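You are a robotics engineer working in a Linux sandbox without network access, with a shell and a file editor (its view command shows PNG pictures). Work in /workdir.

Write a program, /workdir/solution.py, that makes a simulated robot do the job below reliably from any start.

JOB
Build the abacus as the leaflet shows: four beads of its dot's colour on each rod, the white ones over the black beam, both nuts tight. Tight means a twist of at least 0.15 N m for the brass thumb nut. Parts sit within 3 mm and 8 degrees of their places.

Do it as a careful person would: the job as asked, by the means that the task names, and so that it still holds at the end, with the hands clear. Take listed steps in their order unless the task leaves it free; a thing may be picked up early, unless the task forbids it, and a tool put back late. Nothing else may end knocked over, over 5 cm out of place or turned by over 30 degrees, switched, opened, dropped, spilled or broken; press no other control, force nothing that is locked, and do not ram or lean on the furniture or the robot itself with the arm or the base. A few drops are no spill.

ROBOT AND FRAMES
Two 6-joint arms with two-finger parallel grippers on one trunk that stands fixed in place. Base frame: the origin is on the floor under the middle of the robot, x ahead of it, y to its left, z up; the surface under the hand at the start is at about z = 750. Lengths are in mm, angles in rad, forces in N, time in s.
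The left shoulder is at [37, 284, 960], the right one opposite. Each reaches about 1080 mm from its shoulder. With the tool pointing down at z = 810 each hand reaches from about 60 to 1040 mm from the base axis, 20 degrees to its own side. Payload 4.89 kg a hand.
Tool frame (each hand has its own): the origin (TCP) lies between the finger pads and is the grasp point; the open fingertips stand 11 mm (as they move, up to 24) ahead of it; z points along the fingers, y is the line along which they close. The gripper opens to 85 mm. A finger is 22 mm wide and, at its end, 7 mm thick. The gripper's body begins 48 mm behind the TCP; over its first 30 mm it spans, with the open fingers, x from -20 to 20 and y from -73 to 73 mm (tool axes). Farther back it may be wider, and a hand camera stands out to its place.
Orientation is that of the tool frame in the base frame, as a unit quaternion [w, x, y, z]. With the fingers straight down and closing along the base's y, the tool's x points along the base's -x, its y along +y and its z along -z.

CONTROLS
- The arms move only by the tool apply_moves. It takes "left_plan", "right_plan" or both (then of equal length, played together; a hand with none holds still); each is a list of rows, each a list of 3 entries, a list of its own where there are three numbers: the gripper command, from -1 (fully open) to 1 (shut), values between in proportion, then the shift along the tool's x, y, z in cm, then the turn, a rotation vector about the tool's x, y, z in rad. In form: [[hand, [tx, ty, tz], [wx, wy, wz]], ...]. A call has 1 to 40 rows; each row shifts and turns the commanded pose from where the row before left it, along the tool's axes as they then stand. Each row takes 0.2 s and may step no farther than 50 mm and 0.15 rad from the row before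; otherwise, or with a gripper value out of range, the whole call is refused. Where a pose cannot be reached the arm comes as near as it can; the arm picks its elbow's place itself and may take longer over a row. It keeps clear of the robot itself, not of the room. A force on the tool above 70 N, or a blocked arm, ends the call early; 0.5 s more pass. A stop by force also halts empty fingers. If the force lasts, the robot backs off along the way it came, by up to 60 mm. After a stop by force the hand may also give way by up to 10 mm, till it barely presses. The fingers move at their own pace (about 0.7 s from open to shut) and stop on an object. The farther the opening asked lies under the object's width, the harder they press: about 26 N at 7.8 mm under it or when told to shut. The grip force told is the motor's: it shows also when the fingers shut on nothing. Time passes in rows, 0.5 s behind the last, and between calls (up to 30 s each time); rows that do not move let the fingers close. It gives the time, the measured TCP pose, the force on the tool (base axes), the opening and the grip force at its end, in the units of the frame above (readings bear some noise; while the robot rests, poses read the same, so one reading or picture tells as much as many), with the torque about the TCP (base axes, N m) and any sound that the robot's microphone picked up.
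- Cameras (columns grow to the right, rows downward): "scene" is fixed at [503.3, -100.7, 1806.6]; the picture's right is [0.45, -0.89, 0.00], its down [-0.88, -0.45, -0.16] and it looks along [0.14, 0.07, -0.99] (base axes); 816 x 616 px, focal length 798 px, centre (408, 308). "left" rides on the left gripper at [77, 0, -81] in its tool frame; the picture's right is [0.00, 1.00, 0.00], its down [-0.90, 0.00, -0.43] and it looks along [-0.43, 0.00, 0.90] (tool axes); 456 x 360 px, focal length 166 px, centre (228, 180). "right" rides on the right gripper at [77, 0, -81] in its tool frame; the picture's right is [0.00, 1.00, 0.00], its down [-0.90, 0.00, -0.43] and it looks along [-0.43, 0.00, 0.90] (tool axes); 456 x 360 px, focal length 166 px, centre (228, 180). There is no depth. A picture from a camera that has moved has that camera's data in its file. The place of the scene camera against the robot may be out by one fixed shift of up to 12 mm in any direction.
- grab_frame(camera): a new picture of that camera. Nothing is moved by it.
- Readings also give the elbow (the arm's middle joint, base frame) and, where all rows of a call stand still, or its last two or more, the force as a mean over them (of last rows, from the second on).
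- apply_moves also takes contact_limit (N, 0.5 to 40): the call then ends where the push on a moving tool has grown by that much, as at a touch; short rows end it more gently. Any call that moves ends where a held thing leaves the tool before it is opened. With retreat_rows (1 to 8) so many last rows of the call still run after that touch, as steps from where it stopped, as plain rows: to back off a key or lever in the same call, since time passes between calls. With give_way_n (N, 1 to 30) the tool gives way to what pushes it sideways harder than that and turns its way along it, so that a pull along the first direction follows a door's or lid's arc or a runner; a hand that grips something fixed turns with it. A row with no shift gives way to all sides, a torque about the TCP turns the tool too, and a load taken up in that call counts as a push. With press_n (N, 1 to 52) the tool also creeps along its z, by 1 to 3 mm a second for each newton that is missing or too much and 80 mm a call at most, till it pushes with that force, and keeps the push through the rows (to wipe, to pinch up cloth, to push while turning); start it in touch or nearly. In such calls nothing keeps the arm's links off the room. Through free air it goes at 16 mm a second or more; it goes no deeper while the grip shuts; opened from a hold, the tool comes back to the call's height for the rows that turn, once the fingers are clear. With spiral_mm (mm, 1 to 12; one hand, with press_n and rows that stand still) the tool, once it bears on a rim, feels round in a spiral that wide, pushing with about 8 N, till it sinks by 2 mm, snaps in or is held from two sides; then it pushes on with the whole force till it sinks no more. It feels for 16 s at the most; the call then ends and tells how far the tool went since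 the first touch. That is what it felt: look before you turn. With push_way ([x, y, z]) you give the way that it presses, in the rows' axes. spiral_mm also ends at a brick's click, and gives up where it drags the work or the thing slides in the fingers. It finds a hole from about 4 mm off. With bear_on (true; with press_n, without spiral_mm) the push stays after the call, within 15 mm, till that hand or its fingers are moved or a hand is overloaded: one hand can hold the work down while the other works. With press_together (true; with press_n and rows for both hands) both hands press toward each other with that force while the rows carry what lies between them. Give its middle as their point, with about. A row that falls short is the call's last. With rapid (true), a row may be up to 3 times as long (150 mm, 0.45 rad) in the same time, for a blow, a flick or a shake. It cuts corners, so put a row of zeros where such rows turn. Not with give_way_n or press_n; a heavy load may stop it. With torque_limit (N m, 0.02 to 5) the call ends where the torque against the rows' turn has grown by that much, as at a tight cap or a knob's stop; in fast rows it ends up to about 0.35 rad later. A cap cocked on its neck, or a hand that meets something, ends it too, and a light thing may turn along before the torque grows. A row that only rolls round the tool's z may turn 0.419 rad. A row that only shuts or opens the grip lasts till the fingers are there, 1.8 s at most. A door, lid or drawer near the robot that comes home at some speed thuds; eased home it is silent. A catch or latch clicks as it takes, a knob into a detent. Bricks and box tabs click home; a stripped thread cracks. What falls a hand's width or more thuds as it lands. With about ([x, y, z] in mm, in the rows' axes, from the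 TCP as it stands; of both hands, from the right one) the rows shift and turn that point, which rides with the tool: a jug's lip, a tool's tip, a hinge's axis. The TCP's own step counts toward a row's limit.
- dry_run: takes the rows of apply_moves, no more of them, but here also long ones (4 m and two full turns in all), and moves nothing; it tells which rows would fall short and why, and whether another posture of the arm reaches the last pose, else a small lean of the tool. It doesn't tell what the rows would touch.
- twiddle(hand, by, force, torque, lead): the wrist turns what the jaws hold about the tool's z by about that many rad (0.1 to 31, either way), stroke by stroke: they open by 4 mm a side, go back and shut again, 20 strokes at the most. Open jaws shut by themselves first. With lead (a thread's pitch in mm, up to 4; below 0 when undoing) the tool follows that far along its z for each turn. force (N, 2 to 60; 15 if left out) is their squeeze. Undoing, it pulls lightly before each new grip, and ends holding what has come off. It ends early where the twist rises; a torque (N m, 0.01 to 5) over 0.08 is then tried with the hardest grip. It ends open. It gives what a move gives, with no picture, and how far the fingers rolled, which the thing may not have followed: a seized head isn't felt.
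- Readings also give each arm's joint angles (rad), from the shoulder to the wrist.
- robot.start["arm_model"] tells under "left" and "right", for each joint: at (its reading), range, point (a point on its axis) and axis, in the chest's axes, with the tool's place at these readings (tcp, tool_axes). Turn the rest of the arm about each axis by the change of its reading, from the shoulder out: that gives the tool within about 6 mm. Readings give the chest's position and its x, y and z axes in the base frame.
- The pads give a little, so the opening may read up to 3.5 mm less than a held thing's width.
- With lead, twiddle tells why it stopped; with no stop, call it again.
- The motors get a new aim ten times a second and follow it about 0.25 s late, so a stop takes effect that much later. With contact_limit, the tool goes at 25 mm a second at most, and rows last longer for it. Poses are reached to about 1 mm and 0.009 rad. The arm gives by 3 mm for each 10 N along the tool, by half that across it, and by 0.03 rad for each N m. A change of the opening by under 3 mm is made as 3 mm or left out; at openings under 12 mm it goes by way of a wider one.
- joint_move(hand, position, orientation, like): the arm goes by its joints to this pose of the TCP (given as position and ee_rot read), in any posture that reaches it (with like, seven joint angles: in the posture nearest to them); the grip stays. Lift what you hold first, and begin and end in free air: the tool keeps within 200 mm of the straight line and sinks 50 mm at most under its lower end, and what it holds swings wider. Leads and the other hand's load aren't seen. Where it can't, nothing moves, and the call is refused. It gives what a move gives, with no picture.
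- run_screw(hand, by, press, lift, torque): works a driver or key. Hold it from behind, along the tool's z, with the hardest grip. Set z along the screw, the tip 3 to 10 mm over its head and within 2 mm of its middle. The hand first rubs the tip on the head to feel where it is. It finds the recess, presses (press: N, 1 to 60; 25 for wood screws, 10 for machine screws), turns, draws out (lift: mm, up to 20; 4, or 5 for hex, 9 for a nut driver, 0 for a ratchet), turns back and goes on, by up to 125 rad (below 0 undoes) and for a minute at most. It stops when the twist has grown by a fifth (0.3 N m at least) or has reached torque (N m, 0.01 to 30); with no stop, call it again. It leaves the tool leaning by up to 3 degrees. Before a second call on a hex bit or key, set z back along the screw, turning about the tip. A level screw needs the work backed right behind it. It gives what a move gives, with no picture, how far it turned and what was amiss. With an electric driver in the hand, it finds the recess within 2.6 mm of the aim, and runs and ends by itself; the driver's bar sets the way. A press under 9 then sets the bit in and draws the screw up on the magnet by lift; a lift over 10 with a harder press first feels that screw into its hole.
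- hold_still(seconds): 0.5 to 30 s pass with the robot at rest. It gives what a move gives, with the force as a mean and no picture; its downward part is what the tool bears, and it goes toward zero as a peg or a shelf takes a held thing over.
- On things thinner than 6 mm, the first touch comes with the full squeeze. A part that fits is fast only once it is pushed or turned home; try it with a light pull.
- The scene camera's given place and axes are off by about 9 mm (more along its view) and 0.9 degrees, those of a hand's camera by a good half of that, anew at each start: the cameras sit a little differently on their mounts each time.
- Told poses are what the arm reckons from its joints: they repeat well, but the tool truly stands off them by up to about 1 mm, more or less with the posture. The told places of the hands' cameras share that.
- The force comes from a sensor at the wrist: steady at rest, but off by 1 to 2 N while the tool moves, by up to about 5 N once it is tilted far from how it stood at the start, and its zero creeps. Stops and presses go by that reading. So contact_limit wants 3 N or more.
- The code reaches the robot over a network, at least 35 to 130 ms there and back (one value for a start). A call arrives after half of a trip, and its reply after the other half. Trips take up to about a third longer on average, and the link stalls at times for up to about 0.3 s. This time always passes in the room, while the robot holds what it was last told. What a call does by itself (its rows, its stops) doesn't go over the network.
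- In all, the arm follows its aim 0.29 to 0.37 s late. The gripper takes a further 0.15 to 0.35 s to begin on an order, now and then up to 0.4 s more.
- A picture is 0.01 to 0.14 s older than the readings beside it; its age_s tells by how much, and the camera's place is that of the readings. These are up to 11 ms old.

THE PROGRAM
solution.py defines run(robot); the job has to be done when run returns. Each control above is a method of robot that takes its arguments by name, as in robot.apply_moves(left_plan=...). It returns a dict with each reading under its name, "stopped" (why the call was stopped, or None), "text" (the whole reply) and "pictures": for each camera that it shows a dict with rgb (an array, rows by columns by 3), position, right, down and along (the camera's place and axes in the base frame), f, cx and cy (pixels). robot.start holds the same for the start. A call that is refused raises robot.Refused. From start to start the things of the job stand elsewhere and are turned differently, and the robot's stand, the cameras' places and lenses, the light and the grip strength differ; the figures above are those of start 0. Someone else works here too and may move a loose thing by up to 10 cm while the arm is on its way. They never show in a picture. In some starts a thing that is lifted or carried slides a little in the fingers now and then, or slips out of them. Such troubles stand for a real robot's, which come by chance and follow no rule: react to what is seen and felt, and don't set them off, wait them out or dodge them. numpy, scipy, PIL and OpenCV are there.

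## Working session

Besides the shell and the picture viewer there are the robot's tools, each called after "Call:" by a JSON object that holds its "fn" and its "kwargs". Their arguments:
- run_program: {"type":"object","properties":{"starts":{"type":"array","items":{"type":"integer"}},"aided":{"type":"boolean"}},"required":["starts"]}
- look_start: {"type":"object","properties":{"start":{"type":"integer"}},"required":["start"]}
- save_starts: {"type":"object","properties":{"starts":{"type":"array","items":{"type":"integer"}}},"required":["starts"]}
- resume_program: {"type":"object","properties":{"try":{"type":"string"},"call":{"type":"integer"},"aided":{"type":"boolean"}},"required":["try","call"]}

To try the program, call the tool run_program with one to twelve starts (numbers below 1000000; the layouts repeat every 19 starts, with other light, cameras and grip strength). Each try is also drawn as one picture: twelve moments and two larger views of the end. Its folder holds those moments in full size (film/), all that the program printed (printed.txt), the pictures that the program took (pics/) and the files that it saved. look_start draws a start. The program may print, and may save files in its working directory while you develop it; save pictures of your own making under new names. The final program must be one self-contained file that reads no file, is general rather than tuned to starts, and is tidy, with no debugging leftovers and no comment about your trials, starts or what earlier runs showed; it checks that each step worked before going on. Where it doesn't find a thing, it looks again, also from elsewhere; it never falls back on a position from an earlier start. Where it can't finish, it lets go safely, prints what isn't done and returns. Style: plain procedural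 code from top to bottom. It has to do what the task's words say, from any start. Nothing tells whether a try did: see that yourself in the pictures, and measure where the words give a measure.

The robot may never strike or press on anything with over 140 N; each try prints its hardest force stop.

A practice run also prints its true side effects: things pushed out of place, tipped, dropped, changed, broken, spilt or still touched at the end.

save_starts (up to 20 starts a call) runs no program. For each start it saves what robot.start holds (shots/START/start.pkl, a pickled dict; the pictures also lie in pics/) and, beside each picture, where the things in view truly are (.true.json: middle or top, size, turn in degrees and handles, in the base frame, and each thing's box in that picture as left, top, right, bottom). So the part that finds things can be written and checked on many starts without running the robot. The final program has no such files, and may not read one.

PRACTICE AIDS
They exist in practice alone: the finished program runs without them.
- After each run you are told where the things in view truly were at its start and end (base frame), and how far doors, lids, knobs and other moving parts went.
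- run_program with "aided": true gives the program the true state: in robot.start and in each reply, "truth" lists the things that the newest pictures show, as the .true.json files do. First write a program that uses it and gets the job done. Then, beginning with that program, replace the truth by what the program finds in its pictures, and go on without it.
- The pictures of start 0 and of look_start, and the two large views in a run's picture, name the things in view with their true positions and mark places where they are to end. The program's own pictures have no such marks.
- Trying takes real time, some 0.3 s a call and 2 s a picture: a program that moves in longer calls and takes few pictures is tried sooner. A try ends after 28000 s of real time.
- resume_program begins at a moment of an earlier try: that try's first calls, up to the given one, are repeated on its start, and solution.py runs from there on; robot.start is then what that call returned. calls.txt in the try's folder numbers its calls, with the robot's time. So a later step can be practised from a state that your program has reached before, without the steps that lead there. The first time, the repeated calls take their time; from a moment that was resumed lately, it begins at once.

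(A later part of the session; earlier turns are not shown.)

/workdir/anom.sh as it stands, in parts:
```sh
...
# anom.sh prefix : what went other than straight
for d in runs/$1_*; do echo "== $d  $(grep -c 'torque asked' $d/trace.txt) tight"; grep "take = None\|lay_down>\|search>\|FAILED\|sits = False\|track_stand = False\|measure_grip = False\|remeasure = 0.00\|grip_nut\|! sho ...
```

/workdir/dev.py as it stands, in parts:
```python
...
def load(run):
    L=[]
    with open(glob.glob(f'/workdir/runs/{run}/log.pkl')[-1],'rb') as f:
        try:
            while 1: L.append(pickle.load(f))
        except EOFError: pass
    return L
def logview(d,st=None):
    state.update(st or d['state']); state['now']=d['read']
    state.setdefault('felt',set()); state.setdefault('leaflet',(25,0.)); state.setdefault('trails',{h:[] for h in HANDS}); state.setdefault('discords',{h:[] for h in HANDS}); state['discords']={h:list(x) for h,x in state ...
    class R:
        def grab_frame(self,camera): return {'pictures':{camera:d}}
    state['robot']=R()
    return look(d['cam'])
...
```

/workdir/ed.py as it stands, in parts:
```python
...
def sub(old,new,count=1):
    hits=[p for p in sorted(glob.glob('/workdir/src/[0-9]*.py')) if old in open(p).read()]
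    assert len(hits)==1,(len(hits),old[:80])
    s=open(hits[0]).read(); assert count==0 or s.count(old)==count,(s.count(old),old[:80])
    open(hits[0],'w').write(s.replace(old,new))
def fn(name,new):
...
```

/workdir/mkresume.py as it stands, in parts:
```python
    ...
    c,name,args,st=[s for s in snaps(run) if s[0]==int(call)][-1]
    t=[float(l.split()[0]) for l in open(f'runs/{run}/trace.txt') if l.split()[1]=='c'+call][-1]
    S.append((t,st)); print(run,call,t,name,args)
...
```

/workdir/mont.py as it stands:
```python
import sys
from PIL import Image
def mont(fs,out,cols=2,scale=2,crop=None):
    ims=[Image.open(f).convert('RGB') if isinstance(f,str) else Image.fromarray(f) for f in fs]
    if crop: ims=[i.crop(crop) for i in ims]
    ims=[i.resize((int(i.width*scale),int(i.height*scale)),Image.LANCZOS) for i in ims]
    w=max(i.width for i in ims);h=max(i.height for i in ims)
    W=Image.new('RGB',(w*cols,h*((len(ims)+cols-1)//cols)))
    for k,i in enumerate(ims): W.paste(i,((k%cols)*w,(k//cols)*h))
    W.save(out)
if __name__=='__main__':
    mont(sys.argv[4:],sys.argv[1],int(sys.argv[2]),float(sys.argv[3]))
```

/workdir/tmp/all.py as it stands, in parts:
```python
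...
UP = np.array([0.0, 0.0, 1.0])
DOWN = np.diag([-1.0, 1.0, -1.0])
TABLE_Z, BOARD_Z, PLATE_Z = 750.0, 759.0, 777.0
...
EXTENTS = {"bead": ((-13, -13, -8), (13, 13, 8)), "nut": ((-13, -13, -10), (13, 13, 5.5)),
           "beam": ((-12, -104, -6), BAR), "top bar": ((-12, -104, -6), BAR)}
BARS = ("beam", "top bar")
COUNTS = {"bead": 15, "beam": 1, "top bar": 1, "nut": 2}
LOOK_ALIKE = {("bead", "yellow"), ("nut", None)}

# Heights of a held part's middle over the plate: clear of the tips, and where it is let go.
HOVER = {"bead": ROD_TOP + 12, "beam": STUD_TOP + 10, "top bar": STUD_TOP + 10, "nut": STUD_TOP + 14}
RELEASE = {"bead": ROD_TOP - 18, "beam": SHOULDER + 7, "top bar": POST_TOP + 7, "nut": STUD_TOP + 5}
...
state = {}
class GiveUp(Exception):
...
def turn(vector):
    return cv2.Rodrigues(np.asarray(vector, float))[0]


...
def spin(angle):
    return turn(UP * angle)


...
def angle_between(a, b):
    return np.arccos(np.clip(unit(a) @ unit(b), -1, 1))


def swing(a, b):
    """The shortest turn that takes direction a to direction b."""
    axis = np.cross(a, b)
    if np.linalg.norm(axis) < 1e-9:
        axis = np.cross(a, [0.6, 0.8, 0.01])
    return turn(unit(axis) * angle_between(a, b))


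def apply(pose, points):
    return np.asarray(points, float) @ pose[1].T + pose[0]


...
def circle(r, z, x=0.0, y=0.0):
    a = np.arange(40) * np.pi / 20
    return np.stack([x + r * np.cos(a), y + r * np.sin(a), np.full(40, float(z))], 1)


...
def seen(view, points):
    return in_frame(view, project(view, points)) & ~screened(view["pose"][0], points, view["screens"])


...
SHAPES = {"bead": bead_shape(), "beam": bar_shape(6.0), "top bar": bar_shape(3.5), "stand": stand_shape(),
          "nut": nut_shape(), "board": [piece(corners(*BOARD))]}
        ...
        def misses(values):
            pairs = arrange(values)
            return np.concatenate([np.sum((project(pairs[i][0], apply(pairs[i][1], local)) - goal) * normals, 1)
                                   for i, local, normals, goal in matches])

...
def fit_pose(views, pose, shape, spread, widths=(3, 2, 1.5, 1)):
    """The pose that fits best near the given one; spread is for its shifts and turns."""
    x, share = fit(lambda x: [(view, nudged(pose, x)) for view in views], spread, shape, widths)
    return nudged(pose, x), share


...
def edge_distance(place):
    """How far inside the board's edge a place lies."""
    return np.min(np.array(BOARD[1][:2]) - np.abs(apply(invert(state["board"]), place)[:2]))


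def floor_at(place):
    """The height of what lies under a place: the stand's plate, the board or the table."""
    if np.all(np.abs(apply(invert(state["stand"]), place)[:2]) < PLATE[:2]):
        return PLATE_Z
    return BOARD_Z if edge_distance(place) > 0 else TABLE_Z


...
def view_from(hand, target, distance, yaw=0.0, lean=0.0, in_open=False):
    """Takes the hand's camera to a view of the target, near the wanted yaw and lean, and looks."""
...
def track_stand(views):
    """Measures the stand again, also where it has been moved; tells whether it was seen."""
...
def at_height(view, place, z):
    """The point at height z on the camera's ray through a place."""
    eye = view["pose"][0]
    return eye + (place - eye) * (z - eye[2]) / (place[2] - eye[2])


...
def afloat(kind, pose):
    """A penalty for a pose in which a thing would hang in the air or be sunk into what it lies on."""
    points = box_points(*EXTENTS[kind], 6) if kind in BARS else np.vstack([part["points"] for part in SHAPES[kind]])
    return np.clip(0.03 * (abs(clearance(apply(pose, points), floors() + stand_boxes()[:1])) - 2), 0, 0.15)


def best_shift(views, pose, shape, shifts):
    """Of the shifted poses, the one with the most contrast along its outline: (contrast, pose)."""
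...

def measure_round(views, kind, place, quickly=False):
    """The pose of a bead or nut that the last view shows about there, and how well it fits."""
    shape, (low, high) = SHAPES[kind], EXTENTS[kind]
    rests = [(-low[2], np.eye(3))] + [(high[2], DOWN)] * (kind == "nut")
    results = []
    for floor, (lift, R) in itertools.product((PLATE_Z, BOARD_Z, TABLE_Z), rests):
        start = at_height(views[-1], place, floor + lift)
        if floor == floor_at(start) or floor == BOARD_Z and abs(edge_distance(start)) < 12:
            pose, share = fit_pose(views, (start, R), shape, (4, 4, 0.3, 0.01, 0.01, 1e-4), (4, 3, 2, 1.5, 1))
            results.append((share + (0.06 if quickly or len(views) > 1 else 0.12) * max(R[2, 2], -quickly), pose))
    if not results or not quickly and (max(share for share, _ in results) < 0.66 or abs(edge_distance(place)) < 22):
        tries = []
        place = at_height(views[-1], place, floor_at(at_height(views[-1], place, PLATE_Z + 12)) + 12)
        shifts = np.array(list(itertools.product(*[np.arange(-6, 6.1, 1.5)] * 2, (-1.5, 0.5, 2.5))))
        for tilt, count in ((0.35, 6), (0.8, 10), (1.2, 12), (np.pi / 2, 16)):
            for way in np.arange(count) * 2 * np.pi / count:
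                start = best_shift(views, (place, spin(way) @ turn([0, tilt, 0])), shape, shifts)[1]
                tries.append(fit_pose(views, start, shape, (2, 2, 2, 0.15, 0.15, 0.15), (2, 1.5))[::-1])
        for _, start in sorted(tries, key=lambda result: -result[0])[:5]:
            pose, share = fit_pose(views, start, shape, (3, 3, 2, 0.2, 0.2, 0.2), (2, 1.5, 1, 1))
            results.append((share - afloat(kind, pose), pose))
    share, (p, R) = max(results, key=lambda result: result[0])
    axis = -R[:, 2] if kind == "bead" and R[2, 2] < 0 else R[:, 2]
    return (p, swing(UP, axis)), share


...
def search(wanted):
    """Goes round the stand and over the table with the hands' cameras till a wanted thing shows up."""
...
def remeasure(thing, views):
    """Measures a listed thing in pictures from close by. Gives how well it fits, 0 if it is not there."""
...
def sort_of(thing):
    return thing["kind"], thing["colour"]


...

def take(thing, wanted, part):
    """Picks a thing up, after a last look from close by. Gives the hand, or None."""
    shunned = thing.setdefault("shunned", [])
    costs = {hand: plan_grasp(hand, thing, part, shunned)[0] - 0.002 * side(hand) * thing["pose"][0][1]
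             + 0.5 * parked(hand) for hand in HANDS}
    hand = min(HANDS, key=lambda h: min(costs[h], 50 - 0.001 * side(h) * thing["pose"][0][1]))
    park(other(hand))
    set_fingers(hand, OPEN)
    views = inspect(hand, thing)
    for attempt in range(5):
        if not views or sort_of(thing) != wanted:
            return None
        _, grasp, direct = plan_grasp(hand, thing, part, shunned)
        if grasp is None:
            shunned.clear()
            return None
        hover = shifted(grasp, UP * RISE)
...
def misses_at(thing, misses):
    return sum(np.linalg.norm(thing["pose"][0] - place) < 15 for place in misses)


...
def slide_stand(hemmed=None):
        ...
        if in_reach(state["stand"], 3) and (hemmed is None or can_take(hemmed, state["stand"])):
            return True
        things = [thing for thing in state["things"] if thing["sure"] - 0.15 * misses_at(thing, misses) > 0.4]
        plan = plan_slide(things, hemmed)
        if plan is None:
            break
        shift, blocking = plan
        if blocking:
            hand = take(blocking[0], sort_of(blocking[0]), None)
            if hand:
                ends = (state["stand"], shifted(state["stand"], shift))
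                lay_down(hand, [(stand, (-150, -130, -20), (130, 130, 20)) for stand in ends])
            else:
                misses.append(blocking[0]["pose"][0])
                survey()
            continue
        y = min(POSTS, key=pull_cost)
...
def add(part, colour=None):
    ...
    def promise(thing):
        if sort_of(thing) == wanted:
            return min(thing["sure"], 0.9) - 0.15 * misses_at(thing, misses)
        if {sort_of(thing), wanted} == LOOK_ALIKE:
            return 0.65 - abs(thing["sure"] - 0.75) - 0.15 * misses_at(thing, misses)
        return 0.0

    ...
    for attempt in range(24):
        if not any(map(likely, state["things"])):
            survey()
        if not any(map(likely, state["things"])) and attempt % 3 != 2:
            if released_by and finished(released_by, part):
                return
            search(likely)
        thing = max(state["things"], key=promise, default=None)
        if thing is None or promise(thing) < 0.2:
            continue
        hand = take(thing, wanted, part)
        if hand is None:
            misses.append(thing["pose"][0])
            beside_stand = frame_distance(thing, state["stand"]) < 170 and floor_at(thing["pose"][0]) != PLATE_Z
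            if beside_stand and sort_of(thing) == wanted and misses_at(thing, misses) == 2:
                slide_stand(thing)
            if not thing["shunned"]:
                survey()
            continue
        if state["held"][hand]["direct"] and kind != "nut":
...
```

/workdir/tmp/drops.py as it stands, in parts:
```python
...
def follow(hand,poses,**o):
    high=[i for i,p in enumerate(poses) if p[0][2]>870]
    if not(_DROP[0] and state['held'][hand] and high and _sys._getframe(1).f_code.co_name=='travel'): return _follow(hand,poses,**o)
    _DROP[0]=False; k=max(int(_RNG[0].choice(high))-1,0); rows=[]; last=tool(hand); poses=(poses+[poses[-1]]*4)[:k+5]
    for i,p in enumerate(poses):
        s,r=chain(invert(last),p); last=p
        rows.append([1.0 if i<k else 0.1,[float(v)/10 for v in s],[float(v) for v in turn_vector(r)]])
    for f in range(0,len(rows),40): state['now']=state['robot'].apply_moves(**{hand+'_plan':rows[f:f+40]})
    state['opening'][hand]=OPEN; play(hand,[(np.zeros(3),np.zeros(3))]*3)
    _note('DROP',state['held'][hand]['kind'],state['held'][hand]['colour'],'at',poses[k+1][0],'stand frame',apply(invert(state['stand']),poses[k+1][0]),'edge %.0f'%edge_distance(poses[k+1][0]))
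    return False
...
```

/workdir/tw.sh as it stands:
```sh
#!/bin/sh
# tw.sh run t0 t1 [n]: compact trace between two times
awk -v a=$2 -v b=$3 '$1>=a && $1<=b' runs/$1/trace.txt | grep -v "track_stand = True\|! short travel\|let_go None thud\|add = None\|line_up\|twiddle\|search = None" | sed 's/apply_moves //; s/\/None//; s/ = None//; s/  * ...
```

View /workdir/tmp/b.png

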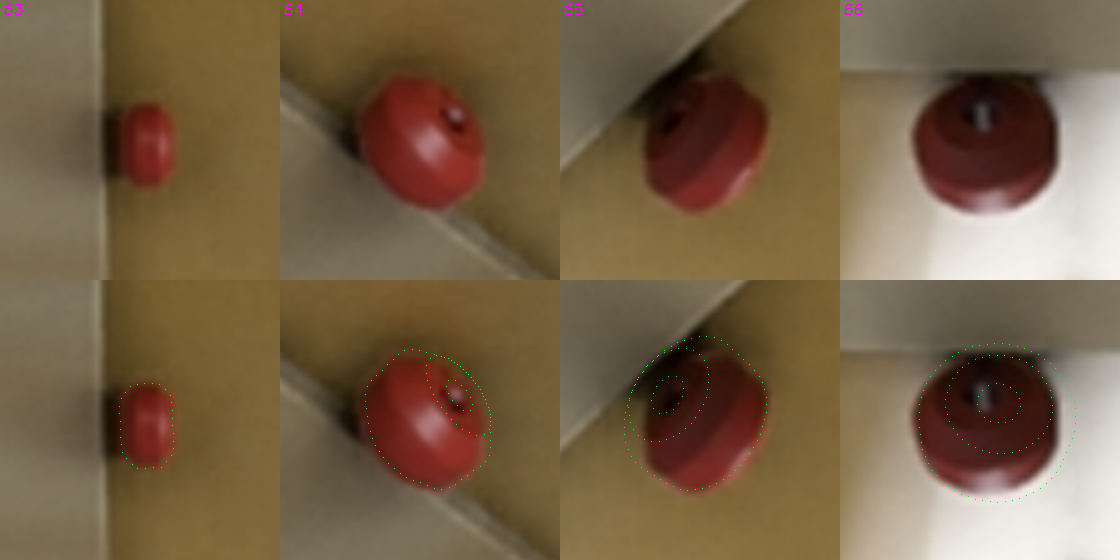

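View /workdir/tmp/a.png

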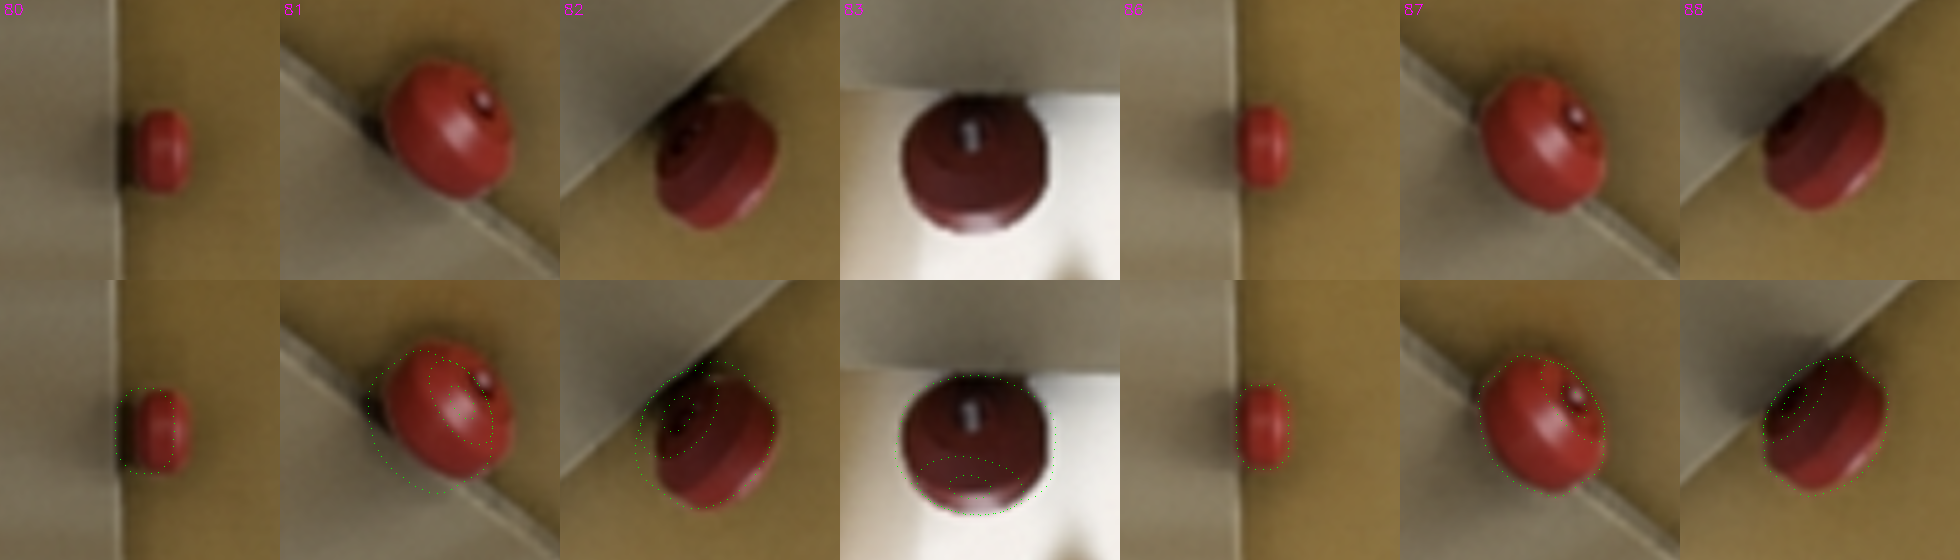

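```bash
cd /workdir; nproc; cat ed.py; cat > t35.py <<'E'
from dev import *
L=load('025_start60')
for grp in ([63],[63,64,65],[63,64,65,66],[80],[80,81,82],[86],[86,87,88]):
    vs=[logview(L[i]) for i in grp]
    logview(L[grp[-1]])
    th=min(state['things'],key=lambda t:np.linalg.norm(t['pose'][0]-(590,311,762)))
    th=dict(th); place=th['pose'][0]
    old=at_height(vs[-1], place, floor_at(at_height(vs[-1], place, PLATE_Z + 12)) + 12)
    t=time.time(); r=remeasure(th,vs)
    print(grp,'from',place,'old start',old,'edge %.1f'%edge_distance(place),'->','%.2f'%r,th['pose'][0],th['pose'][1][:,2],'%.1fs'%(time.time()-t))
E
python3 t35.py
```

```text
2
import glob
def sub(old,new,count=1):
    hits=[p for p in sorted(glob.glob('/workdir/src/[0-9]*.py')) if old in open(p).read()]
    assert len(hits)==1,(len(hits),old[:80])
    s=open(hits[0]).read(); assert count==0 or s.count(old)==count,(s.count(old),old[:80])
    open(hits[0],'w').write(s.replace(old,new))
def fn(name,new):
    "replaces a whole top-level function"
    import re
    for p in sorted(glob.glob('/workdir/src/[0-9]*.py')):
        s=open(p).read(); m=re.search(r'^def %s\(.*?(?=\n\n\n|\n\n\Z|\n\Z)'%name,s,re.S|re.M)
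        if m:
            end=m.end()
            if not new.strip(): end=min(end+3,len(s))
            open(p,'w').write(s[:m.start()]+new.strip('\n')+s[end:]); return
    raise Exception(name)
[63] from [590.8  312.27 757.99] old start [590.15 312.21 762.  ] edge -12.7 -> 0.62 [591.63 314.17 760.51] [-0.05  1.    0.05] 0.4s
[63, 64, 65] from [591.63 314.17 760.51] old start [585.69 307.78 771.  ] edge -14.6 -> 0.31 [588.41 307.9  766.15] [-0.15 -0.95  0.29] 2.9s
[63, 64, 65, 66] from [588.41 307.9  766.15] old start [587.56 302.09 771.  ] edge -8.3 -> 0.00 [588.41 307.9  766.15] [-0.15 -0.95  0.29] 3.8s
[80] from [591.06 312.47 757.99] old start [590.42 312.42 762.  ] edge -12.9 -> 0.47 [590.73 308.31 760.62] [-0.    0.99  0.16] 0.8s
[80, 81, 82] from [590.73 308.31 760.62] old start [584.92 302.05 771.  ] edge -8.7 -> 0.32 [588.61 307.4  765.93] [-0.16 -0.97  0.21] 2.8s
[86] from [589.28 310.71 758.  ] old start [588.63 310.66 762.  ] edge -11.1 -> 0.61 [589.05 307.65 762.71] [-0.01  1.    0.03] 0.4s
[86, 87, 88] from [589.05 307.65 762.71] old start [584.44 302.68 771.  ] edge -8.1 -> 0.00 [589.05 307.65 762.71] [-0.01  1.    0.03] 2.8s
```

```bash
cd /workdir; cat > tmp/e1.py <<'E'
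from ed import *
fn('measure_round','''
def resting_places(view, place, lift):
    """Where on the camera's ray through a place a thing may lie whose middle is this high over its floor."""
    options = [(floor, at_height(view, place, floor + lift)) for floor in (PLATE_Z, BOARD_Z, TABLE_Z)]
    return [start for floor, start in options
            if floor == floor_at(start) or floor != PLATE_Z and abs(edge_distance(start)) < 8 + 4 * (floor == BOARD_Z)]


def measure_round(views, kind, place, quickly=False):
    """The pose of a bead or nut that the last view shows about there, and how well it fits."""
    shape, (low, high) = SHAPES[kind], EXTENTS[kind]
    results = []
    for lift, R in [(-low[2], np.eye(3))] + [(high[2], DOWN)] * (kind == "nut"):
        for start in resting_places(views[-1], place, lift):
            pose, share = fit_pose(views, (start, R), shape, (4, 4, 0.3, 0.01, 0.01, 1e-4), (4, 3, 2, 1.5, 1))
            results.append((share + (0.06 if quickly or len(views) > 1 else 0.12) * max(R[2, 2], -quickly), pose))
    if not results or not quickly and (max(share for share, _ in results) < 0.66 or abs(edge_distance(place)) < 22):
        tries = []
        shifts = np.array(list(itertools.product(*[np.arange(-6, 6.1, 1.5)] * 2, (-1.5, 0.5, 2.5))))
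        for middle, (tilt, count) in itertools.product(resting_places(views[-1], place, 12) or [place], TILTS):
            for way in np.arange(count) * 2 * np.pi / count:
                start = best_shift(views, (middle, spin(way) @ turn([0, tilt, 0])), shape, shifts)[1]
                tries.append(fit_pose(views, start, shape, (2, 2, 2, 0.15, 0.15, 0.15), (2, 1.5))[::-1])
        for _, start in sorted(tries, key=lambda result: -result[0])[:5]:
            pose, share = fit_pose(views, start, shape, (3, 3, 2, 0.2, 0.2, 0.2), (2, 1.5, 1, 1))
            results.append((share - afloat(kind, pose), pose))
    share, (p, R) = max(results, key=lambda result: result[0])
    axis = -R[:, 2] if kind == "bead" and R[2, 2] < 0 else R[:, 2]
    return (p, swing(UP, axis)), share
''')
sub('''LOOK_ALIKE = {("bead", "yellow"), ("nut", None)}
''','''LOOK_ALIKE = {("bead", "yellow"), ("nut", None)}
# The tilts at which a bead or nut that does not lie flat is sought, each in so many directions.
TILTS = ((0.35, 6), (0.8, 10), (1.2, 12), (np.pi / 2, 16))
''')
E
python3 tmp/e1.py 2>&1 || PYTHONPATH=. python3 tmp/e1.py; python3 t35.py
```

```text
[63] from [590.8  312.27 757.99] old start [590.15 312.21 762.  ] edge -12.7 -> 0.62 [591.63 314.17 760.51] [-0.05  1.    0.05] 0.4s
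[63, 64, 65] from [591.63 314.17 760.51] old start [585.69 307.78 771.  ] edge -14.6 -> 0.59 [590.87 313.26 761.76] [ 0.05 -1.    0.01] 5.2s
[63, 64, 65, 66] from [588.41 307.9  766.15] old start [587.56 302.09 771.  ] edge -8.3 -> 0.54 [590.84 313.28 761.81] [ 0.05 -1.    0.01] 7.0s
[80] from [591.06 312.47 757.99] old start [590.42 312.42 762.  ] edge -12.9 -> 0.47 [590.73 308.31 760.62] [-0.    0.99  0.16] 0.9s
[80, 81, 82] from [590.73 308.31 760.62] old start [584.92 302.05 771.  ] edge -8.7 -> 0.54 [590.85 312.98 761.34] [ 0.03 -1.    0.01] 4.4s
[86] from [589.28 310.71 758.  ] old start [588.63 310.66 762.  ] edge -11.1 -> 0.61 [589.05 307.65 762.71] [-0.01  1.    0.03] 0.6s
[86, 87, 88] from [589.05 307.65 762.71] old start [584.44 302.68 771.  ] edge -8.1 -> 0.61 [589.38 307.44 761.51] [-0.02  1.    0.  ] 2.1s
```

```bash
cd /workdir; cat > tmp/e2.py <<'E'
from ed import *
fn('inspect','''
def inspect(hand, thing, failures):
    """Views of a thing from above and, unless it plainly lies flat, from two sides; none if it is not there.
    After each failure to take it, it is looked at from other sides."""
    place, askew = thing["pose"][0], (0.0, 0.5, -0.5)[failures % 3]
    view = view_from(hand, place, 280, askew, in_open=True) or view_from(hand, place, 330, askew)
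    if view is None or seen(view, apply(state["stand"], circle(40, 0))).mean() > 0.8 and not track_stand([view]):
        return []
    views, share = [view], remeasure(thing, [view])
    if share and (share < 0.6 or thing["pose"][1][2, 2] < 0.99):
        for yaw in (askew - 0.8, askew + 0.8):
            view = view_from(hand, thing["pose"][0], 240 if thing["kind"] in BARS else 170, yaw, 0.55, in_open=True)
            views += [view] if view else []
        share = remeasure(thing, views)
    return views if share else []
''')
sub('def take(thing, wanted, part):','def take(thing, wanted, part, failures):')
sub('views = inspect(hand, thing)','views = inspect(hand, thing, failures)')
sub('hand = take(blocking[0], sort_of(blocking[0]), None)','hand = take(blocking[0], sort_of(blocking[0]), None, misses_at(blocking[0], misses))')
sub('hand = take(thing, wanted, part)\n','hand = take(thing, wanted, part, misses_at(thing, misses))\n')
sub('''        if thing is None or promise(thing) < 0.2:
            continue
''','''        if thing is None or promise(thing) < 0.2:
            misses.clear()
            continue
''')
E
PYTHONPATH=. python3 tmp/e2.py
cat > t36.py <<'E'
# offline regression: remeasure on logged tilted / edge cases
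from dev import *
import re,os
runs=sorted(os.path.basename(d) for p in sys.argv[1:] for d in glob.glob('runs/%s_*'%p) if os.path.exists(d+'/trace.txt') and os.path.exists(d+'/log.pkl'))
num=lambda s:np.array(list(map(float,s.split())))
for run in runs:
    L=None; p0=None
    for line in open(f'runs/{run}/trace.txt'):
        w=line.split(); p=int(w[2][1:])
        m=re.search(r'(bead|nut)/(\w+)@\[(.*?)\] t(\d+)',line)
        if ' take> ' in line: p0=p if m else None; prev=m and num(m[3])
        elif ' remeasure = ' in line and m and p0 is not None:
            L=L or load(run)
            if p>=len(L): break
            old=float(w[5]); res=num(m[3]); tilt=int(m[4])
            logview(L[p]); 
            if not state['things']: continue
            th=dict(min(state['things'],key=lambda t:np.linalg.norm(t['pose'][0]-prev)))
            prev=res
            if not (abs(edge_distance(th['pose'][0]))<25 or tilt>10): continue
            idx=[i for i in range(p0+1,p+1) if 'inspect' in L[i]['tag'] or i==p]
            vs=[logview(L[i]) for i in idx]
            r=remeasure(th,vs); t=np.degrees(angle_between(th['pose'][1][:,2],UP))
            d=np.linalg.norm(th['pose'][0]-res)
            print('DIFF' if d>0.7 or abs(r-old)>0.05 else 'same',run,idx,m[1],m[2],'edge %.0f'%edge_distance(res),'old %.2f'%old,res,tilt,'new %.2f'%r,th['kind'],th['pose'][0].round(1),'%.0f'%t,flush=True)
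E
(python3 t36.py 025 018 > tmp/r1.txt 2>&1 &  python3 t36.py 019 020 > tmp/r2.txt 2>&1; wait); cat tmp/r1.txt tmp/r2.txt | cut -c1-4 | sort | uniq -c; grep -hv "^same" tmp/r1.txt tmp/r2.txt | cut -c1-190 | head -70
```

```text
     35 DIFF
    613 same
DIFF 018_start20 [56] bead yellow edge 8 old 0.97 [642.1 -33.4 767. ] 0 new 0.98 bead [643.6 -33.3 758. ] 0
DIFF 018_start22 [67, 68, 69] bead red edge -6 old 0.38 [586.9 306.5 769.3] 69 new 0.71 bead [590.5 313.1 762. ] 89
DIFF 018_start22 [67, 68, 69, 70] bead red edge -9 old 0.43 [590.2 309.4 765. ] 63 new 0.69 bead [590.6 313.2 762.2] 89
DIFF 018_start23 [49] bead blue edge -10 old 0.82 [758.9 359.3 760. ] 38 new 0.81 bead [758.6 359.  762.2] 39
DIFF 018_start24 [65] bead red edge 3 old 0.98 [637.  183.5 767. ] 0 new 0.99 bead [638.5 183.3 758. ] 0
DIFF 018_start25 [17] bead blue edge 9 old 0.89 [592.6 270.5 767. ] 0 new 0.92 bead [594.2 270.3 758. ] 0
DIFF 018_start25 [49] bead yellow edge 8 old 0.76 [592.4 182.6 767. ] 0 new 0.81 bead [593.8 182.8 758. ] 0
DIFF 018_start25 [72] bead white edge 11 old 0.72 [903.3  66.9 767. ] 0 new 0.72 bead [906.4  67.1 758. ] 0
DIFF 025_start58 [55] bead yellow edge 8 old 0.77 [956.2  49.8 767. ] 0 new 0.81 bead [960.9  49.9 758. ] 0
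DIFF 025_start60 [63, 64, 65] bead red edge -8 old 0.31 [588.4 307.9 766.2] 73 new 0.59 bead [590.9 313.3 761.8] 89
DIFF 025_start60 [63, 64, 65, 66] bead red edge -8 old 0.00 [588.4 307.9 766.2] 73 new 0.54 bead [590.8 313.3 761.8] 90
DIFF 025_start60 [80, 81, 82] bead red edge -8 old 0.32 [588.6 307.4 765.9] 78 new 0.54 bead [590.8 313.  761.3] 90
DIFF 025_start60 [80, 81, 82, 83] bead red edge -8 old 0.27 [589.6 307.4 766.8] 0 new 0.51 bead [590.8 313.1 761.5] 90
DIFF 025_start60 [86, 87, 88] bead red edge -8 old 0.00 [589.1 307.7 762.7] 89 new 0.61 bead [589.4 307.4 761.5] 90
DIFF 025_start60 [116, 117, 118] bead red edge -7 old 0.00 [588.9 306.9 760.8] 85 new 0.46 bead [589.4 307.8 761.7] 77
DIFF 025_start62 [45] bead blue edge -7 old 0.80 [ 627.4 -116.4  760.3] 49 new 0.80 bead [ 627.1 -116.3  762.1] 48
DIFF 025_start62 [62] bead red edge 4 old 0.91 [637.1 185.1 767. ] 0 new 0.94 bead [638.5 185.1 758. ] 0
DIFF 025_start63 [95] nut None edge 2 old 0.79 [586.4   4.2 769. ] 0 new 0.79 nut [587.6   4.1 760. ] 0
DIFF 025_start66 [54] bead yellow edge 5 old 0.81 [1009.5  247.8  767. ] 0 new 0.86 bead [1013.9  248.2  758. ] 0
DIFF 025_start68 [55] bead yellow edge 7 old 0.85 [957.4 163.7 767. ] 0 new 0.86 bead [962.3 163.9 758. ] 0
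DIFF 025_start75 [53] bead yellow edge 5 old 0.89 [538.9 117.4 767. ] 0 new 0.90 bead [540.6 117.7 758. ] 0
DIFF 019_start27 [53] bead yellow edge 2 old 0.90 [586.7 221.2 767. ] 0 new 0.91 bead [588.2 221.3 758. ] 0
DIFF 019_start29 [63] bead red edge 4 old 0.94 [538.4 133.3 767. ] 0 new 0.96 bead [540.  133.3 758. ] 0
DIFF 019_start32 [41] bead blue edge 10 old 0.90 [645.1  63.1 769.1] 3 new 0.98 bead [646.6  62.7 758. ] 0
DIFF 019_start49 [61] bead yellow edge 8 old 0.77 [957.1 163.9 767. ] 0 new 0.79 bead [961.7 163.9 758. ] 0
DIFF 020_start1 [158] nut None edge -10 old 0.76 [ 623.  -103.9  762.5] 50 new 0.76 nut [ 623.3 -103.8  760.3] 49
DIFF 020_start10 [55] bead red edge 4 old 1.03 [538.1 133.9 767. ] 0 new 1.04 bead [539.5 133.7 758. ] 0
DIFF 020_start10 [98] nut None edge 5 old 0.55 [ 538.5 -278.3  769. ] 0 new 0.55 nut [ 540.9 -278.   760. ] 0
DIFF 020_start11 [81] bead yellow edge 7 old 0.89 [956.3 162.8 767. ] 0 new 0.89 bead [961.2 163.  758. ] 0
DIFF 020_start12 [204] nut None edge 3 old 0.81 [ 487.1 -318.1  769. ] 0 new 0.86 nut [ 488.1 -318.1  760. ] 0
DIFF 020_start3 [71, 72, 73] bead red edge -10 old 0.33 [588.7 310.9 767. ] 59 new 0.59 bead [590.8 313.2 761.9] 89
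DIFF 020_start6 [136] bead red edge 2 old 0.96 [585.7 -75.9 767. ] 0 new 0.97 bead [587.1 -76.  758. ] 0
DIFF 020_start8 [17] bead blue edge 3 old 0.98 [587.8 290.8 767. ] 0 new 1.00 bead [589.4 290.9 758. ] 0
DIFF 020_start8 [59] bead yellow edge 1 old 0.85 [586.5 220.9 767. ] 0 new 0.86 bead [588.2 221.3 758. ] 0
DIFF 020_start8 [73, 74, 75] bead red edge -17 old 0.39 [665.  366.6 762.9] 71 new 0.44 bead [665.5 366.5 762.2] 75
```

```bash
cd /workdir; cat > tmp/e3.py <<'E'
from ed import *
fn('resting_places','''
def resting_places(view, place, lift):
    """Where on the camera's ray through a place a thing may lie whose middle is this high over its floor.
    It may overhang the board's edge, but on the table it cannot lie right at that edge."""
    on_plate, on_board, on_table = (at_height(view, place, floor + lift) for floor in (PLATE_Z, BOARD_Z, TABLE_Z))
    return ([on_plate] * (floor_at(on_plate) == PLATE_Z)
            + [on_board] * int(floor_at(on_board) != PLATE_Z and edge_distance(on_board) > -12)
            + [on_table] * int(edge_distance(on_table) < -4))
''')
E
PYTHONPATH=. python3 tmp/e3.py
(python3 t36.py 025 018 > tmp/r1.txt 2>&1 &  python3 t36.py 019 020 > tmp/r2.txt 2>&1; wait); cat tmp/r1.txt tmp/r2.txt | cut -c1-4 | sort | uniq -c; grep -hv "^same" tmp/r1.txt tmp/r2.txt | cut -c1-190 | head -40; echo; grep -h "^same" tmp/r1.txt tmp/r2.txt | awk '{for(i=1;i<=NF;i++) if($i=="new" && $(i+1)<0.5) print}' | cut -c1-190 | head -40
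```

```text
     17 DIFF
    631 same
DIFF 018_start22 [67, 68, 69] bead red edge -6 old 0.38 [586.9 306.5 769.3] 69 new 0.71 bead [590.5 313.1 762. ] 89
DIFF 018_start22 [67, 68, 69, 70] bead red edge -9 old 0.43 [590.2 309.4 765. ] 63 new 0.69 bead [590.6 313.2 762.2] 89
DIFF 018_start22 [82] bead white edge -1 old 0.88 [864.7  12.5 758. ] 0 new 0.83 bead [861.9  12.3 767. ] 0
DIFF 018_start23 [49] bead blue edge -10 old 0.82 [758.9 359.3 760. ] 38 new 0.81 bead [758.6 359.  762.2] 39
DIFF 018_start26 [61, 62, 63] bead red edge -4 old 0.78 [530.2 203.5 761.6] 50 new 0.44 bead [528.6 202.1 763.8] 50
DIFF 025_start60 [63, 64, 65] bead red edge -8 old 0.31 [588.4 307.9 766.2] 73 new 0.59 bead [590.9 313.3 761.8] 89
DIFF 025_start60 [63, 64, 65, 66] bead red edge -8 old 0.00 [588.4 307.9 766.2] 73 new 0.54 bead [590.8 313.3 761.8] 90
DIFF 025_start60 [80, 81, 82] bead red edge -8 old 0.32 [588.6 307.4 765.9] 78 new 0.54 bead [590.8 313.  761.3] 90
DIFF 025_start60 [80, 81, 82, 83] bead red edge -8 old 0.27 [589.6 307.4 766.8] 0 new 0.51 bead [590.8 313.1 761.5] 90
DIFF 025_start60 [86, 87, 88] bead red edge -8 old 0.00 [589.1 307.7 762.7] 89 new 0.61 bead [589.4 307.4 761.5] 90
DIFF 025_start60 [116, 117, 118] bead red edge -7 old 0.00 [588.9 306.9 760.8] 85 new 0.46 bead [589.4 307.8 761.7] 77
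DIFF 025_start62 [45] bead blue edge -7 old 0.80 [ 627.4 -116.4  760.3] 49 new 0.80 bead [ 627.1 -116.3  762.1] 48
DIFF 020_start1 [158] nut None edge -10 old 0.76 [ 623.  -103.9  762.5] 50 new 0.76 nut [ 623.3 -103.8  760.3] 49
DIFF 020_start3 [71, 72, 73] bead red edge -10 old 0.33 [588.7 310.9 767. ] 59 new 0.59 bead [590.8 313.2 761.9] 89
DIFF 020_start3 [89] bead white edge -0 old 0.97 [864.8  13.  758. ] 0 new 0.96 bead [861.5  12.9 767. ] 0
DIFF 020_start3 [101] bead white edge -0 old 0.85 [864.5  12.8 758. ] 0 new 0.84 bead [861.3  12.8 767. ] 0
DIFF 020_start8 [73, 74, 75] bead red edge -17 old 0.39 [665.  366.6 762.9] 71 new 0.44 bead [665.5 366.5 762.2] 75

same 018_start23 [17, 18] bead blue edge 4 old 0.00 [689.4 246.9 767. ] 0 new 0.00 bead [689.4 246.9 767. ] 0
same 018_start23 [71, 72, 73] bead red edge -14 old 0.42 [670.9 332.  760.6] 90 new 0.42 bead [670.9 332.  760.6] 90
same 018_start23 [71, 72, 73, 74] bead red edge -14 old 0.36 [670.8 332.3 761. ] 90 new 0.36 bead [670.8 332.3 761. ] 90
same 018_start23 [112, 113, 114] nut None edge -9 old 0.46 [ 674.9 -150.8  762. ] 51 new 0.46 nut [ 674.9 -150.8  762. ] 51
same 018_start23 [112, 113, 114, 115] nut None edge -10 old 0.41 [ 674.5 -150.7  762.2] 52 new 0.41 nut [ 674.5 -150.7  762.2] 52
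same 018_start23 [112, 113, 114, 116] nut None edge -9 old 0.42 [ 674.9 -150.7  761.8] 50 new 0.42 nut [ 674.9 -150.7  761.8] 50
same 018_start23 [112, 113, 114, 117] nut None edge -10 old 0.38 [ 674.6 -150.7  762. ] 50 new 0.38 nut [ 674.6 -150.7  762. ] 50
same 018_start34 [54, 55, 56] nut None edge -14 old 0.49 [569.8  -9.1 763.2] 84 new 0.49 nut [569.8  -9.1 763.2] 84
same 018_start34 [96, 97, 98] bead yellow edge -13 old 0.41 [570.7  81.8 762.8] 77 new 0.41 bead [570.7  81.8 762.8] 77
same 018_start34 [96, 97, 98, 99] bead yellow edge -13 old 0.38 [571.2  81.7 762.8] 72 new 0.38 bead [571.2  81.7 762.8] 72
same 018_start34 [146, 147, 148] nut None edge -14 old 0.49 [570.   -8.9 762.7] 83 new 0.49 nut [570.   -8.9 762.7] 83
same 025_start60 [80] bead red edge -9 old 0.47 [590.7 308.3 760.6] 81 new 0.47 bead [590.7 308.3 760.6] 81
same 025_start61 [115, 116, 117, 118] nut None edge -12 old 0.45 [ 673.1 -148.5  763.4] 50 new 0.45 nut [ 673.1 -148.5  763.4] 50
same 025_start66 [54, 55] bead yellow edge 5 old 0.00 [1009.5  247.8  767. ] 0 new 0.00 bead [1009.5  247.8  767. ] 0
same 025_start68 [78, 79] bead white edge 20 old 0.29 [944.9 226.4 769.8] 48 new 0.29 bead [944.9 226.4 769.8] 48
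same 025_start68 [78, 80] bead white edge 20 old 0.00 [944.9 226.4 769.8] 48 new 0.00 bead [944.9 226.4 769.8] 48
same 025_start70 [72, 73, 74] bead red edge -12 old 0.47 [621.  246.4 761.9] 89 new 0.47 bead [621.  246.4 761.9] 89
same 025_start70 [72, 73, 74, 75] bead red edge -12 old 0.49 [621.  246.2 762.1] 89 new 0.49 bead [621.  246.2 762.1] 89
same 025_start72 [61, 62, 63] nut None edge -14 old 0.43 [570.7  -9.9 762.7] 82 new 0.43 nut [570.7  -9.9 762.7] 82
same 025_start72 [71, 72, 73, 74] bead yellow edge -13 old 0.48 [571.   81.9 762.5] 86 new 0.48 bead [571.   81.9 762.5] 86
same 025_start72 [129, 130, 131] nut None edge -14 old 0.41 [570.7  -9.8 762.6] 82 new 0.41 nut [570.7  -9.8 762.6] 82
same 025_start72 [129, 130, 131, 132] nut None edge -14 old 0.47 [570.4  -9.9 762.3] 90 new 0.47 nut [570.4  -9.9 762.3] 90
same 019_start31 [21, 22] bead blue edge 8 old 0.00 [492.3 114.1 767. ] 0 new 0.00 bead [492.3 114.1 767. ] 0
same 020_start10 [85, 86, 87, 88] bead yellow edge 51 old 0.49 [ 584.6 -181.6  770.7] 90 new 0.49 bead [ 584.6 -181.6  770.7] 90
same 020_start10 [98, 99, 100] nut None edge 4 old 0.46 [ 537.9 -278.2  769. ] 0 new 0.46 nut [ 537.9 -278.2  769. ] 0
same 020_start10 [219, 220, 221] nut None edge 4 old 0.47 [ 537.5 -278.2  769.1] 0 new 0.47 nut [ 537.5 -278.2  769.1] 0
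same 020_start10 [219, 220, 221, 222] nut None edge 4 old 0.46 [ 537.6 -278.3  769. ] 0 new 0.46 nut [ 537.6 -278.3  769. ] 0
same 020_start10 [227, 228, 229] nut None edge 158 old 0.48 [ 705.7 -129.1  771.2] 45 new 0.48 nut [ 705.7 -129.1  771.2] 45
same 020_start10 [227, 228, 229, 230] nut None edge 158 old 0.43 [ 705.7 -129.1  771.2] 45 new 0.43 nut [ 705.7 -129.1  771.2] 45
same 020_start11 [155, 156, 157] bead white edge -134 old 0.40 [901.9 535.1 764.4] 73 new 0.40 bead [901.9 535.1 764.4] 73
same 020_start11 [155, 156, 157, 158] bead white edge -136 old 0.37 [909.4 536.3 765.1] 65 new 0.37 bead [909.4 536.3 765.1] 65
same 020_start3 [119] bead white edge -21 old 0.49 [819.7 321.4 760.3] 82 new 0.49 bead [819.7 321.4 760.3] 82
same 020_start3 [119, 120, 121] bead white edge -24 old 0.30 [811.9 324.3 761.6] 78 new 0.30 bead [811.9 324.3 761.6] 78
same 020_start3 [119, 120, 121, 122] bead white edge -24 old 0.00 [811.9 324.3 761.6] 78 new 0.00 bead [811.9 324.3 761.6] 78
same 020_start3 [136] bead white edge -22 old 0.47 [819.6 322.  760.6] 87 new 0.47 bead [819.6 322.  760.6] 87
same 020_start3 [136, 137, 138] bead white edge -22 old 0.29 [819.  322.7 764.7] 84 new 0.29 bead [819.  322.7 764.7] 84
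same 020_start3 [136, 137, 138, 139] bead white edge -22 old 0.00 [819.  322.7 764.7] 84 new 0.00 bead [819.  322.7 764.7] 84
same 020_start3 [142] bead white edge -37 old 0.49 [823.7 337.6 762.5] 89 new 0.49 bead [823.7 337.6 762.5] 89
same 020_start3 [142, 143, 144] bead white edge -31 old 0.30 [831.6 331.1 760.7] 45 new 0.30 bead [831.6 331.1 760.7] 45
same 020_start3 [142, 143, 144, 145] bead white edge -31 old 0.00 [831.6 331.1 760.7] 45 new 0.00 bead [831.6 331.1 760.7] 45
```

```bash
cd /workdir; cat > tmp/e3.py <<'E'
from ed import *
fn('resting_places','''
def resting_places(view, place, lift, tilted=False):
    """Where on the camera's ray through a place a thing may lie whose middle is this high over its floor.
    It may overhang the board's edge, and lean on that edge from the table only if it is tilted."""
    on_plate, on_board, on_table = (at_height(view, place, floor + lift) for floor in (PLATE_Z, BOARD_Z, TABLE_Z))
    possible = (floor_at(on_plate) == PLATE_Z, floor_at(on_board) != PLATE_Z and edge_distance(on_board) > -12,
                edge_distance(on_table) < (8 if tilted else -4))
    return list(itertools.compress((on_plate, on_board, on_table), possible))
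''')
sub('''        for middle, (tilt, count) in itertools.product(resting_places(views[-1], place, 12) or [place], TILTS):
''','''        middles = resting_places(views[-1], place, 12, tilted=True) or [place]
        for middle, (tilt, count) in itertools.product(middles, TILTS):
''')
E
PYTHONPATH=. python3 tmp/e3.py
(python3 t36.py 025 018 > tmp/r1.txt 2>&1 &  python3 t36.py 019 020 > tmp/r2.txt 2>&1; wait); cat tmp/r1.txt tmp/r2.txt | cut -c1-4 | sort | uniq -c; grep -hv "^same" tmp/r1.txt tmp/r2.txt | grep -v start60| cut -c1-190 | head -40; python3 - <<'E'
import json
for t in json.load(open('/workdir/shots/3/pics/000_scene.true.json'))['things']:
    if 'white' in str(t): print(str(t)[:200])
E
```

```text
     16 DIFF
    632 same
DIFF 018_start22 [67, 68, 69] bead red edge -6 old 0.38 [586.9 306.5 769.3] 69 new 0.71 bead [590.5 313.1 762. ] 89
DIFF 018_start22 [67, 68, 69, 70] bead red edge -9 old 0.43 [590.2 309.4 765. ] 63 new 0.69 bead [590.6 313.2 762.2] 89
DIFF 018_start22 [82] bead white edge -1 old 0.88 [864.7  12.5 758. ] 0 new 0.83 bead [861.9  12.3 767. ] 0
DIFF 018_start23 [49] bead blue edge -10 old 0.82 [758.9 359.3 760. ] 38 new 0.81 bead [758.6 359.  762.2] 39
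DIFF 025_start62 [45] bead blue edge -7 old 0.80 [ 627.4 -116.4  760.3] 49 new 0.80 bead [ 627.1 -116.3  762.1] 48
DIFF 020_start1 [158] nut None edge -10 old 0.76 [ 623.  -103.9  762.5] 50 new 0.76 nut [ 623.3 -103.8  760.3] 49
DIFF 020_start3 [71, 72, 73] bead red edge -10 old 0.33 [588.7 310.9 767. ] 59 new 0.59 bead [590.8 313.2 761.9] 89
DIFF 020_start3 [89] bead white edge -0 old 0.97 [864.8  13.  758. ] 0 new 0.96 bead [861.5  12.9 767. ] 0
DIFF 020_start3 [101] bead white edge -0 old 0.85 [864.5  12.8 758. ] 0 new 0.84 bead [861.3  12.8 767. ] 0
DIFF 020_start8 [73, 74, 75] bead red edge -17 old 0.39 [665.  366.6 762.9] 71 new 0.44 bead [665.5 366.5 762.2] 75
{'name': 'white abacus bead', 'centre': [630.0, 57.0, 767.0], 'size': [26.0, 26.0, 16.0], 'yaw': 76.0, 'tilt': 0, 'foot_top_z': [759.0, 775.0], 'box': [415, 360, 435, 381]}
{'name': 'white abacus bead', 'centre': [771.0, 252.0, 767.0], 'size': [26.0, 26.0, 16.0], 'yaw': 22.0, 'tilt': 0, 'foot_top_z': [759.0, 775.0], 'box': [345, 206, 364, 226]}
{'name': 'white abacus bead', 'centre': [862.0, 13.0, 767.0], 'size': [26.0, 26.0, 16.0], 'yaw': 60.0, 'tilt': 0, 'foot_top_z': [759.0, 775.0], 'box': [530, 235, 549, 255]}
```

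```bash
cd /workdir; ./tw.sh 025_start72 415 660 40; ./tw.sh 025_start72 1000 1160 60
```

```text
 419 c254 p55 sits = True sh 0.71 [-0.05 0.22 -0.12]
 419 c254 p55 add>
 424 c257 p56 survey be1.02 to1.01 re1.24 re1.30 nu0.92 re0.30 nu0.64 nu0.53 nu0.63 wh1.00 wh0.50 wh1.02 wh0.97 nu0.39
 424 c257 p56 search> 
 483 c270 p60 take> bead/yellow@[572.3 -8.8 758. ] t0 s0.69
 492 c273 p61 remeasure = 0.64 nut@[570.6 -10.5 760.1] t92 s0.69 last 0.66
 499 c277 p63 remeasure = 0.43 nut@[570.7 -9.9 762.7] t82 s0.69 last 0.49
 499 c277 p63 take 
 509 c279 p64 survey be1.02 to0.99 re1.26 re1.27 nu0.94 nu0.47 nu0.61 nu0.65 wh0.96 wh0.51 wh1.01 wh0.96 nu0.39
 509 c280 p65 survey be1.02 to1.00 re1.24 re1.27 nu0.94 re0.34 nu0.65 nu0.51 nu0.65 wh0.99 wh0.55 wh1.02 wh0.95 nu0.37
 509 c280 p65 search> 
 552 c287 p67 take> nut@[718.4 -155. 769.1] t0 s0.77
 575 c293 p68 remeasure = 0.68 nut@[720.5 -160.1 769. ] t0 s0.77 last 0.56
 575 c293 p68 take 
 581 c296 p69 survey be1.03 to1.00 re1.24 re1.29 nu0.93 re0.33 nu0.64 nu0.48 nu0.63 wh1.00 wh1.02 wh0.96 nu0.39
 581 c297 p70 survey be1.03 to0.99 re1.25 re1.27 nu0.94 re0.34 nu0.65 nu0.50 nu0.64 wh0.96 wh1.01 wh0.96 nu0.39
 581 c297 p70 take> nut@[571.9 83.5 760. ] t0 s0.65
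 613 c300 p71 remeasure = 0.77 bead/yellow@[571.3 82. 762.4] t86 s0.65 last 0.83
 620 c304 p73 remeasure = 0.63 bead/yellow@[570.8 81.8 762.7] t86 s0.65 last 0.53
 627 c306 p74 remeasure = 0.48 bead/yellow@[571. 81.9 762.5] t86 s0.65 last 0.56
 645 c312 p74 take = left left [-5.7 0. 18.77] lean 44.8 roll 0.0 gap 24.1 R[-12. 40. 4.]
 645 c312 p74 lay_down> left
 655 c316 p74 lay_down 
 655 c316 p74 take> bead/yellow@[629.4 91.3 775.6] t0 s2.00
 658 c319 p75 remeasure = 1.03 bead/yellow@[629.7 91.5 767. ] t0 s2.00 last 0.87
 660 c321 p76 remeasure = 0.87 bead/yellow@[630. 91.5 767.1] t0 s2.00 last 0.73

 1000 c518 p109 remeasure = 0.50 nut@[721. -161. 769.] t0 s0.92 last 0.43
 1013 c524 p109 take = right right [-0.22 0. 18.08] lean -0.1 roll 0.0 gap 24.5 R[-0. 0. 30.]
 1017 c526 p110 measure_grip = True right [-0.06 -0.19 18.09] lean -0.6 roll -0.0 gap 24.5 sh 0.65
 1017 c526 p110 screw_on> right ('nut', -88.0, 146.0) 
 1017 c526 p110 hold_post> left 88.00
 1030 c533 p111 hold_post = [-22.5 38.97 10. ] 
 1030 c533 p111 start_nut> right ('nut', -88.0, 146.0)
 1031 c535 p112 measure_grip = True right [0.08 -0.04 18.08] lean -1.0 roll -0.0 gap 24.5 sh 0.68
 1034 c539 p112 ! feel_down stopped in row 7 (right hand): touch None [808.0, -106.0, 950.8] F [1.1, 0.0, -0.6] gap 24.5 
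 1036 c540 p112 ! start_nut None None [808.5, -106.4, 950.8] F [-0.1, 0.0, 3.9] gap 24.5 
 1044 c542 p112 ! short start_nut right [0.2 -0.21 -3.4 ] goal [808. -105.79 954.21] [-0.11 0. -0.34] stretch 739 roll 0.24 [0.7, 
 1046 c544 p113 measure_grip = True right [-0.11 -0.35 17.85] lean -1.4 roll -0.0 gap 24.5 sh 0.57
 1050 c549 p113 ! feel_down stopped in row 7 (right hand): touch None [807.5, -105.9, 950.5] F [0.8, 0.3, 0.1] gap 24.5 
 1052 c550 p113 ! start_nut None None [808.1, -106.7, 950.7] F [1.7, 0.0, 5.0] gap 24.5 
 1056 c551 p113 ! short glide right [-0.5 -0.2 -3.2] goal [808.1 -106.7 950.11] [-0.11 -0.11 -0.11] stretch 737 roll 0.23 [0.0, -0
 1062 c554 p114 measure_grip = True right [-3.11 0.05 16.98] lean -0.5 roll 0.6 gap 24.8 sh 0.69
 1062 c554 p114 start_nut = False 
 1070 c557 p114 screw_on 
 1070 c557 p114 lay_down> right
 1080 c561 p114 lay_down 
 1080 c561 p114 take> nut@[710.9 -108.2 770.4] t0 s2.00 ('nut', None) ('nut', -88.0, 146.0)
 1083 c564 p115 remeasure = 0.61 nut@[711.2 -107.9 769. ] t0 s2.00 last 0.49
 1086 c566 p116 remeasure = 0.52 nut@[711.4 -108.1 769. ] t0 s2.00 last 0.44
 1100 c574 p116 take = right right [-0.92 0. 17.07] lean 0.1 roll 0.0 gap 24.8 R[0. -0. 0.]
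 1104 c576 p117 measure_grip = True right [-1.12 -0.24 16.66] lean -1.1 roll -0.0 gap 24.8 sh 0.65
 1104 c576 p117 screw_on> right ('nut', -88.0, 146.0) 
 1104 c576 p117 hold_post> left 88.00
 1119 c585 p118 hold_post = [-22.5 38.97 10. ] 
 1119 c585 p118 start_nut> right ('nut', -88.0, 146.0)
 1120 c587 p119 measure_grip = True right [-1.3 -0.29 16.37] lean -1.7 roll 0.0 gap 24.8 sh 0.62
 1125 c593 p119 ! feel_down stopped in row 8 (right hand): touch None [808.6, -106.0, 948.7] F [0.5, 0.5, 0.1] gap 24.8 
 1127 c594 p119 ! start_nut None None [808.7, -105.9, 948.6] F [0.3, 0.4, 3.2] gap 24.8 
 1131 c595 p119 ! short glide right [0.6 -0.7 -3. ] goal [808.7 -105.9 948.01] [-0.23 0.11 0.92] stretch 738 roll 0.22 [1.6, -0.4,
 1137 c598 p120 measure_grip = True right [-3.31 -0.25 14.88] lean -1.2 roll 0.6 gap 24.8 sh 0.71
 1137 c598 p120 start_nut = False 
 1144 c601 p120 screw_on 
 1144 c601 p120 lay_down> right
 1155 c605 p120 lay_down 
 1155 c605 p120 take> nut@[709.9 -108.4 770.5] t0 s2.00 ('nut', None) ('nut', -88.0, 146.0)
 1158 c608 p121 remeasure = 0.59 nut@[708.6 -107.8 771.5] t41 s2.00 last 0.58
```

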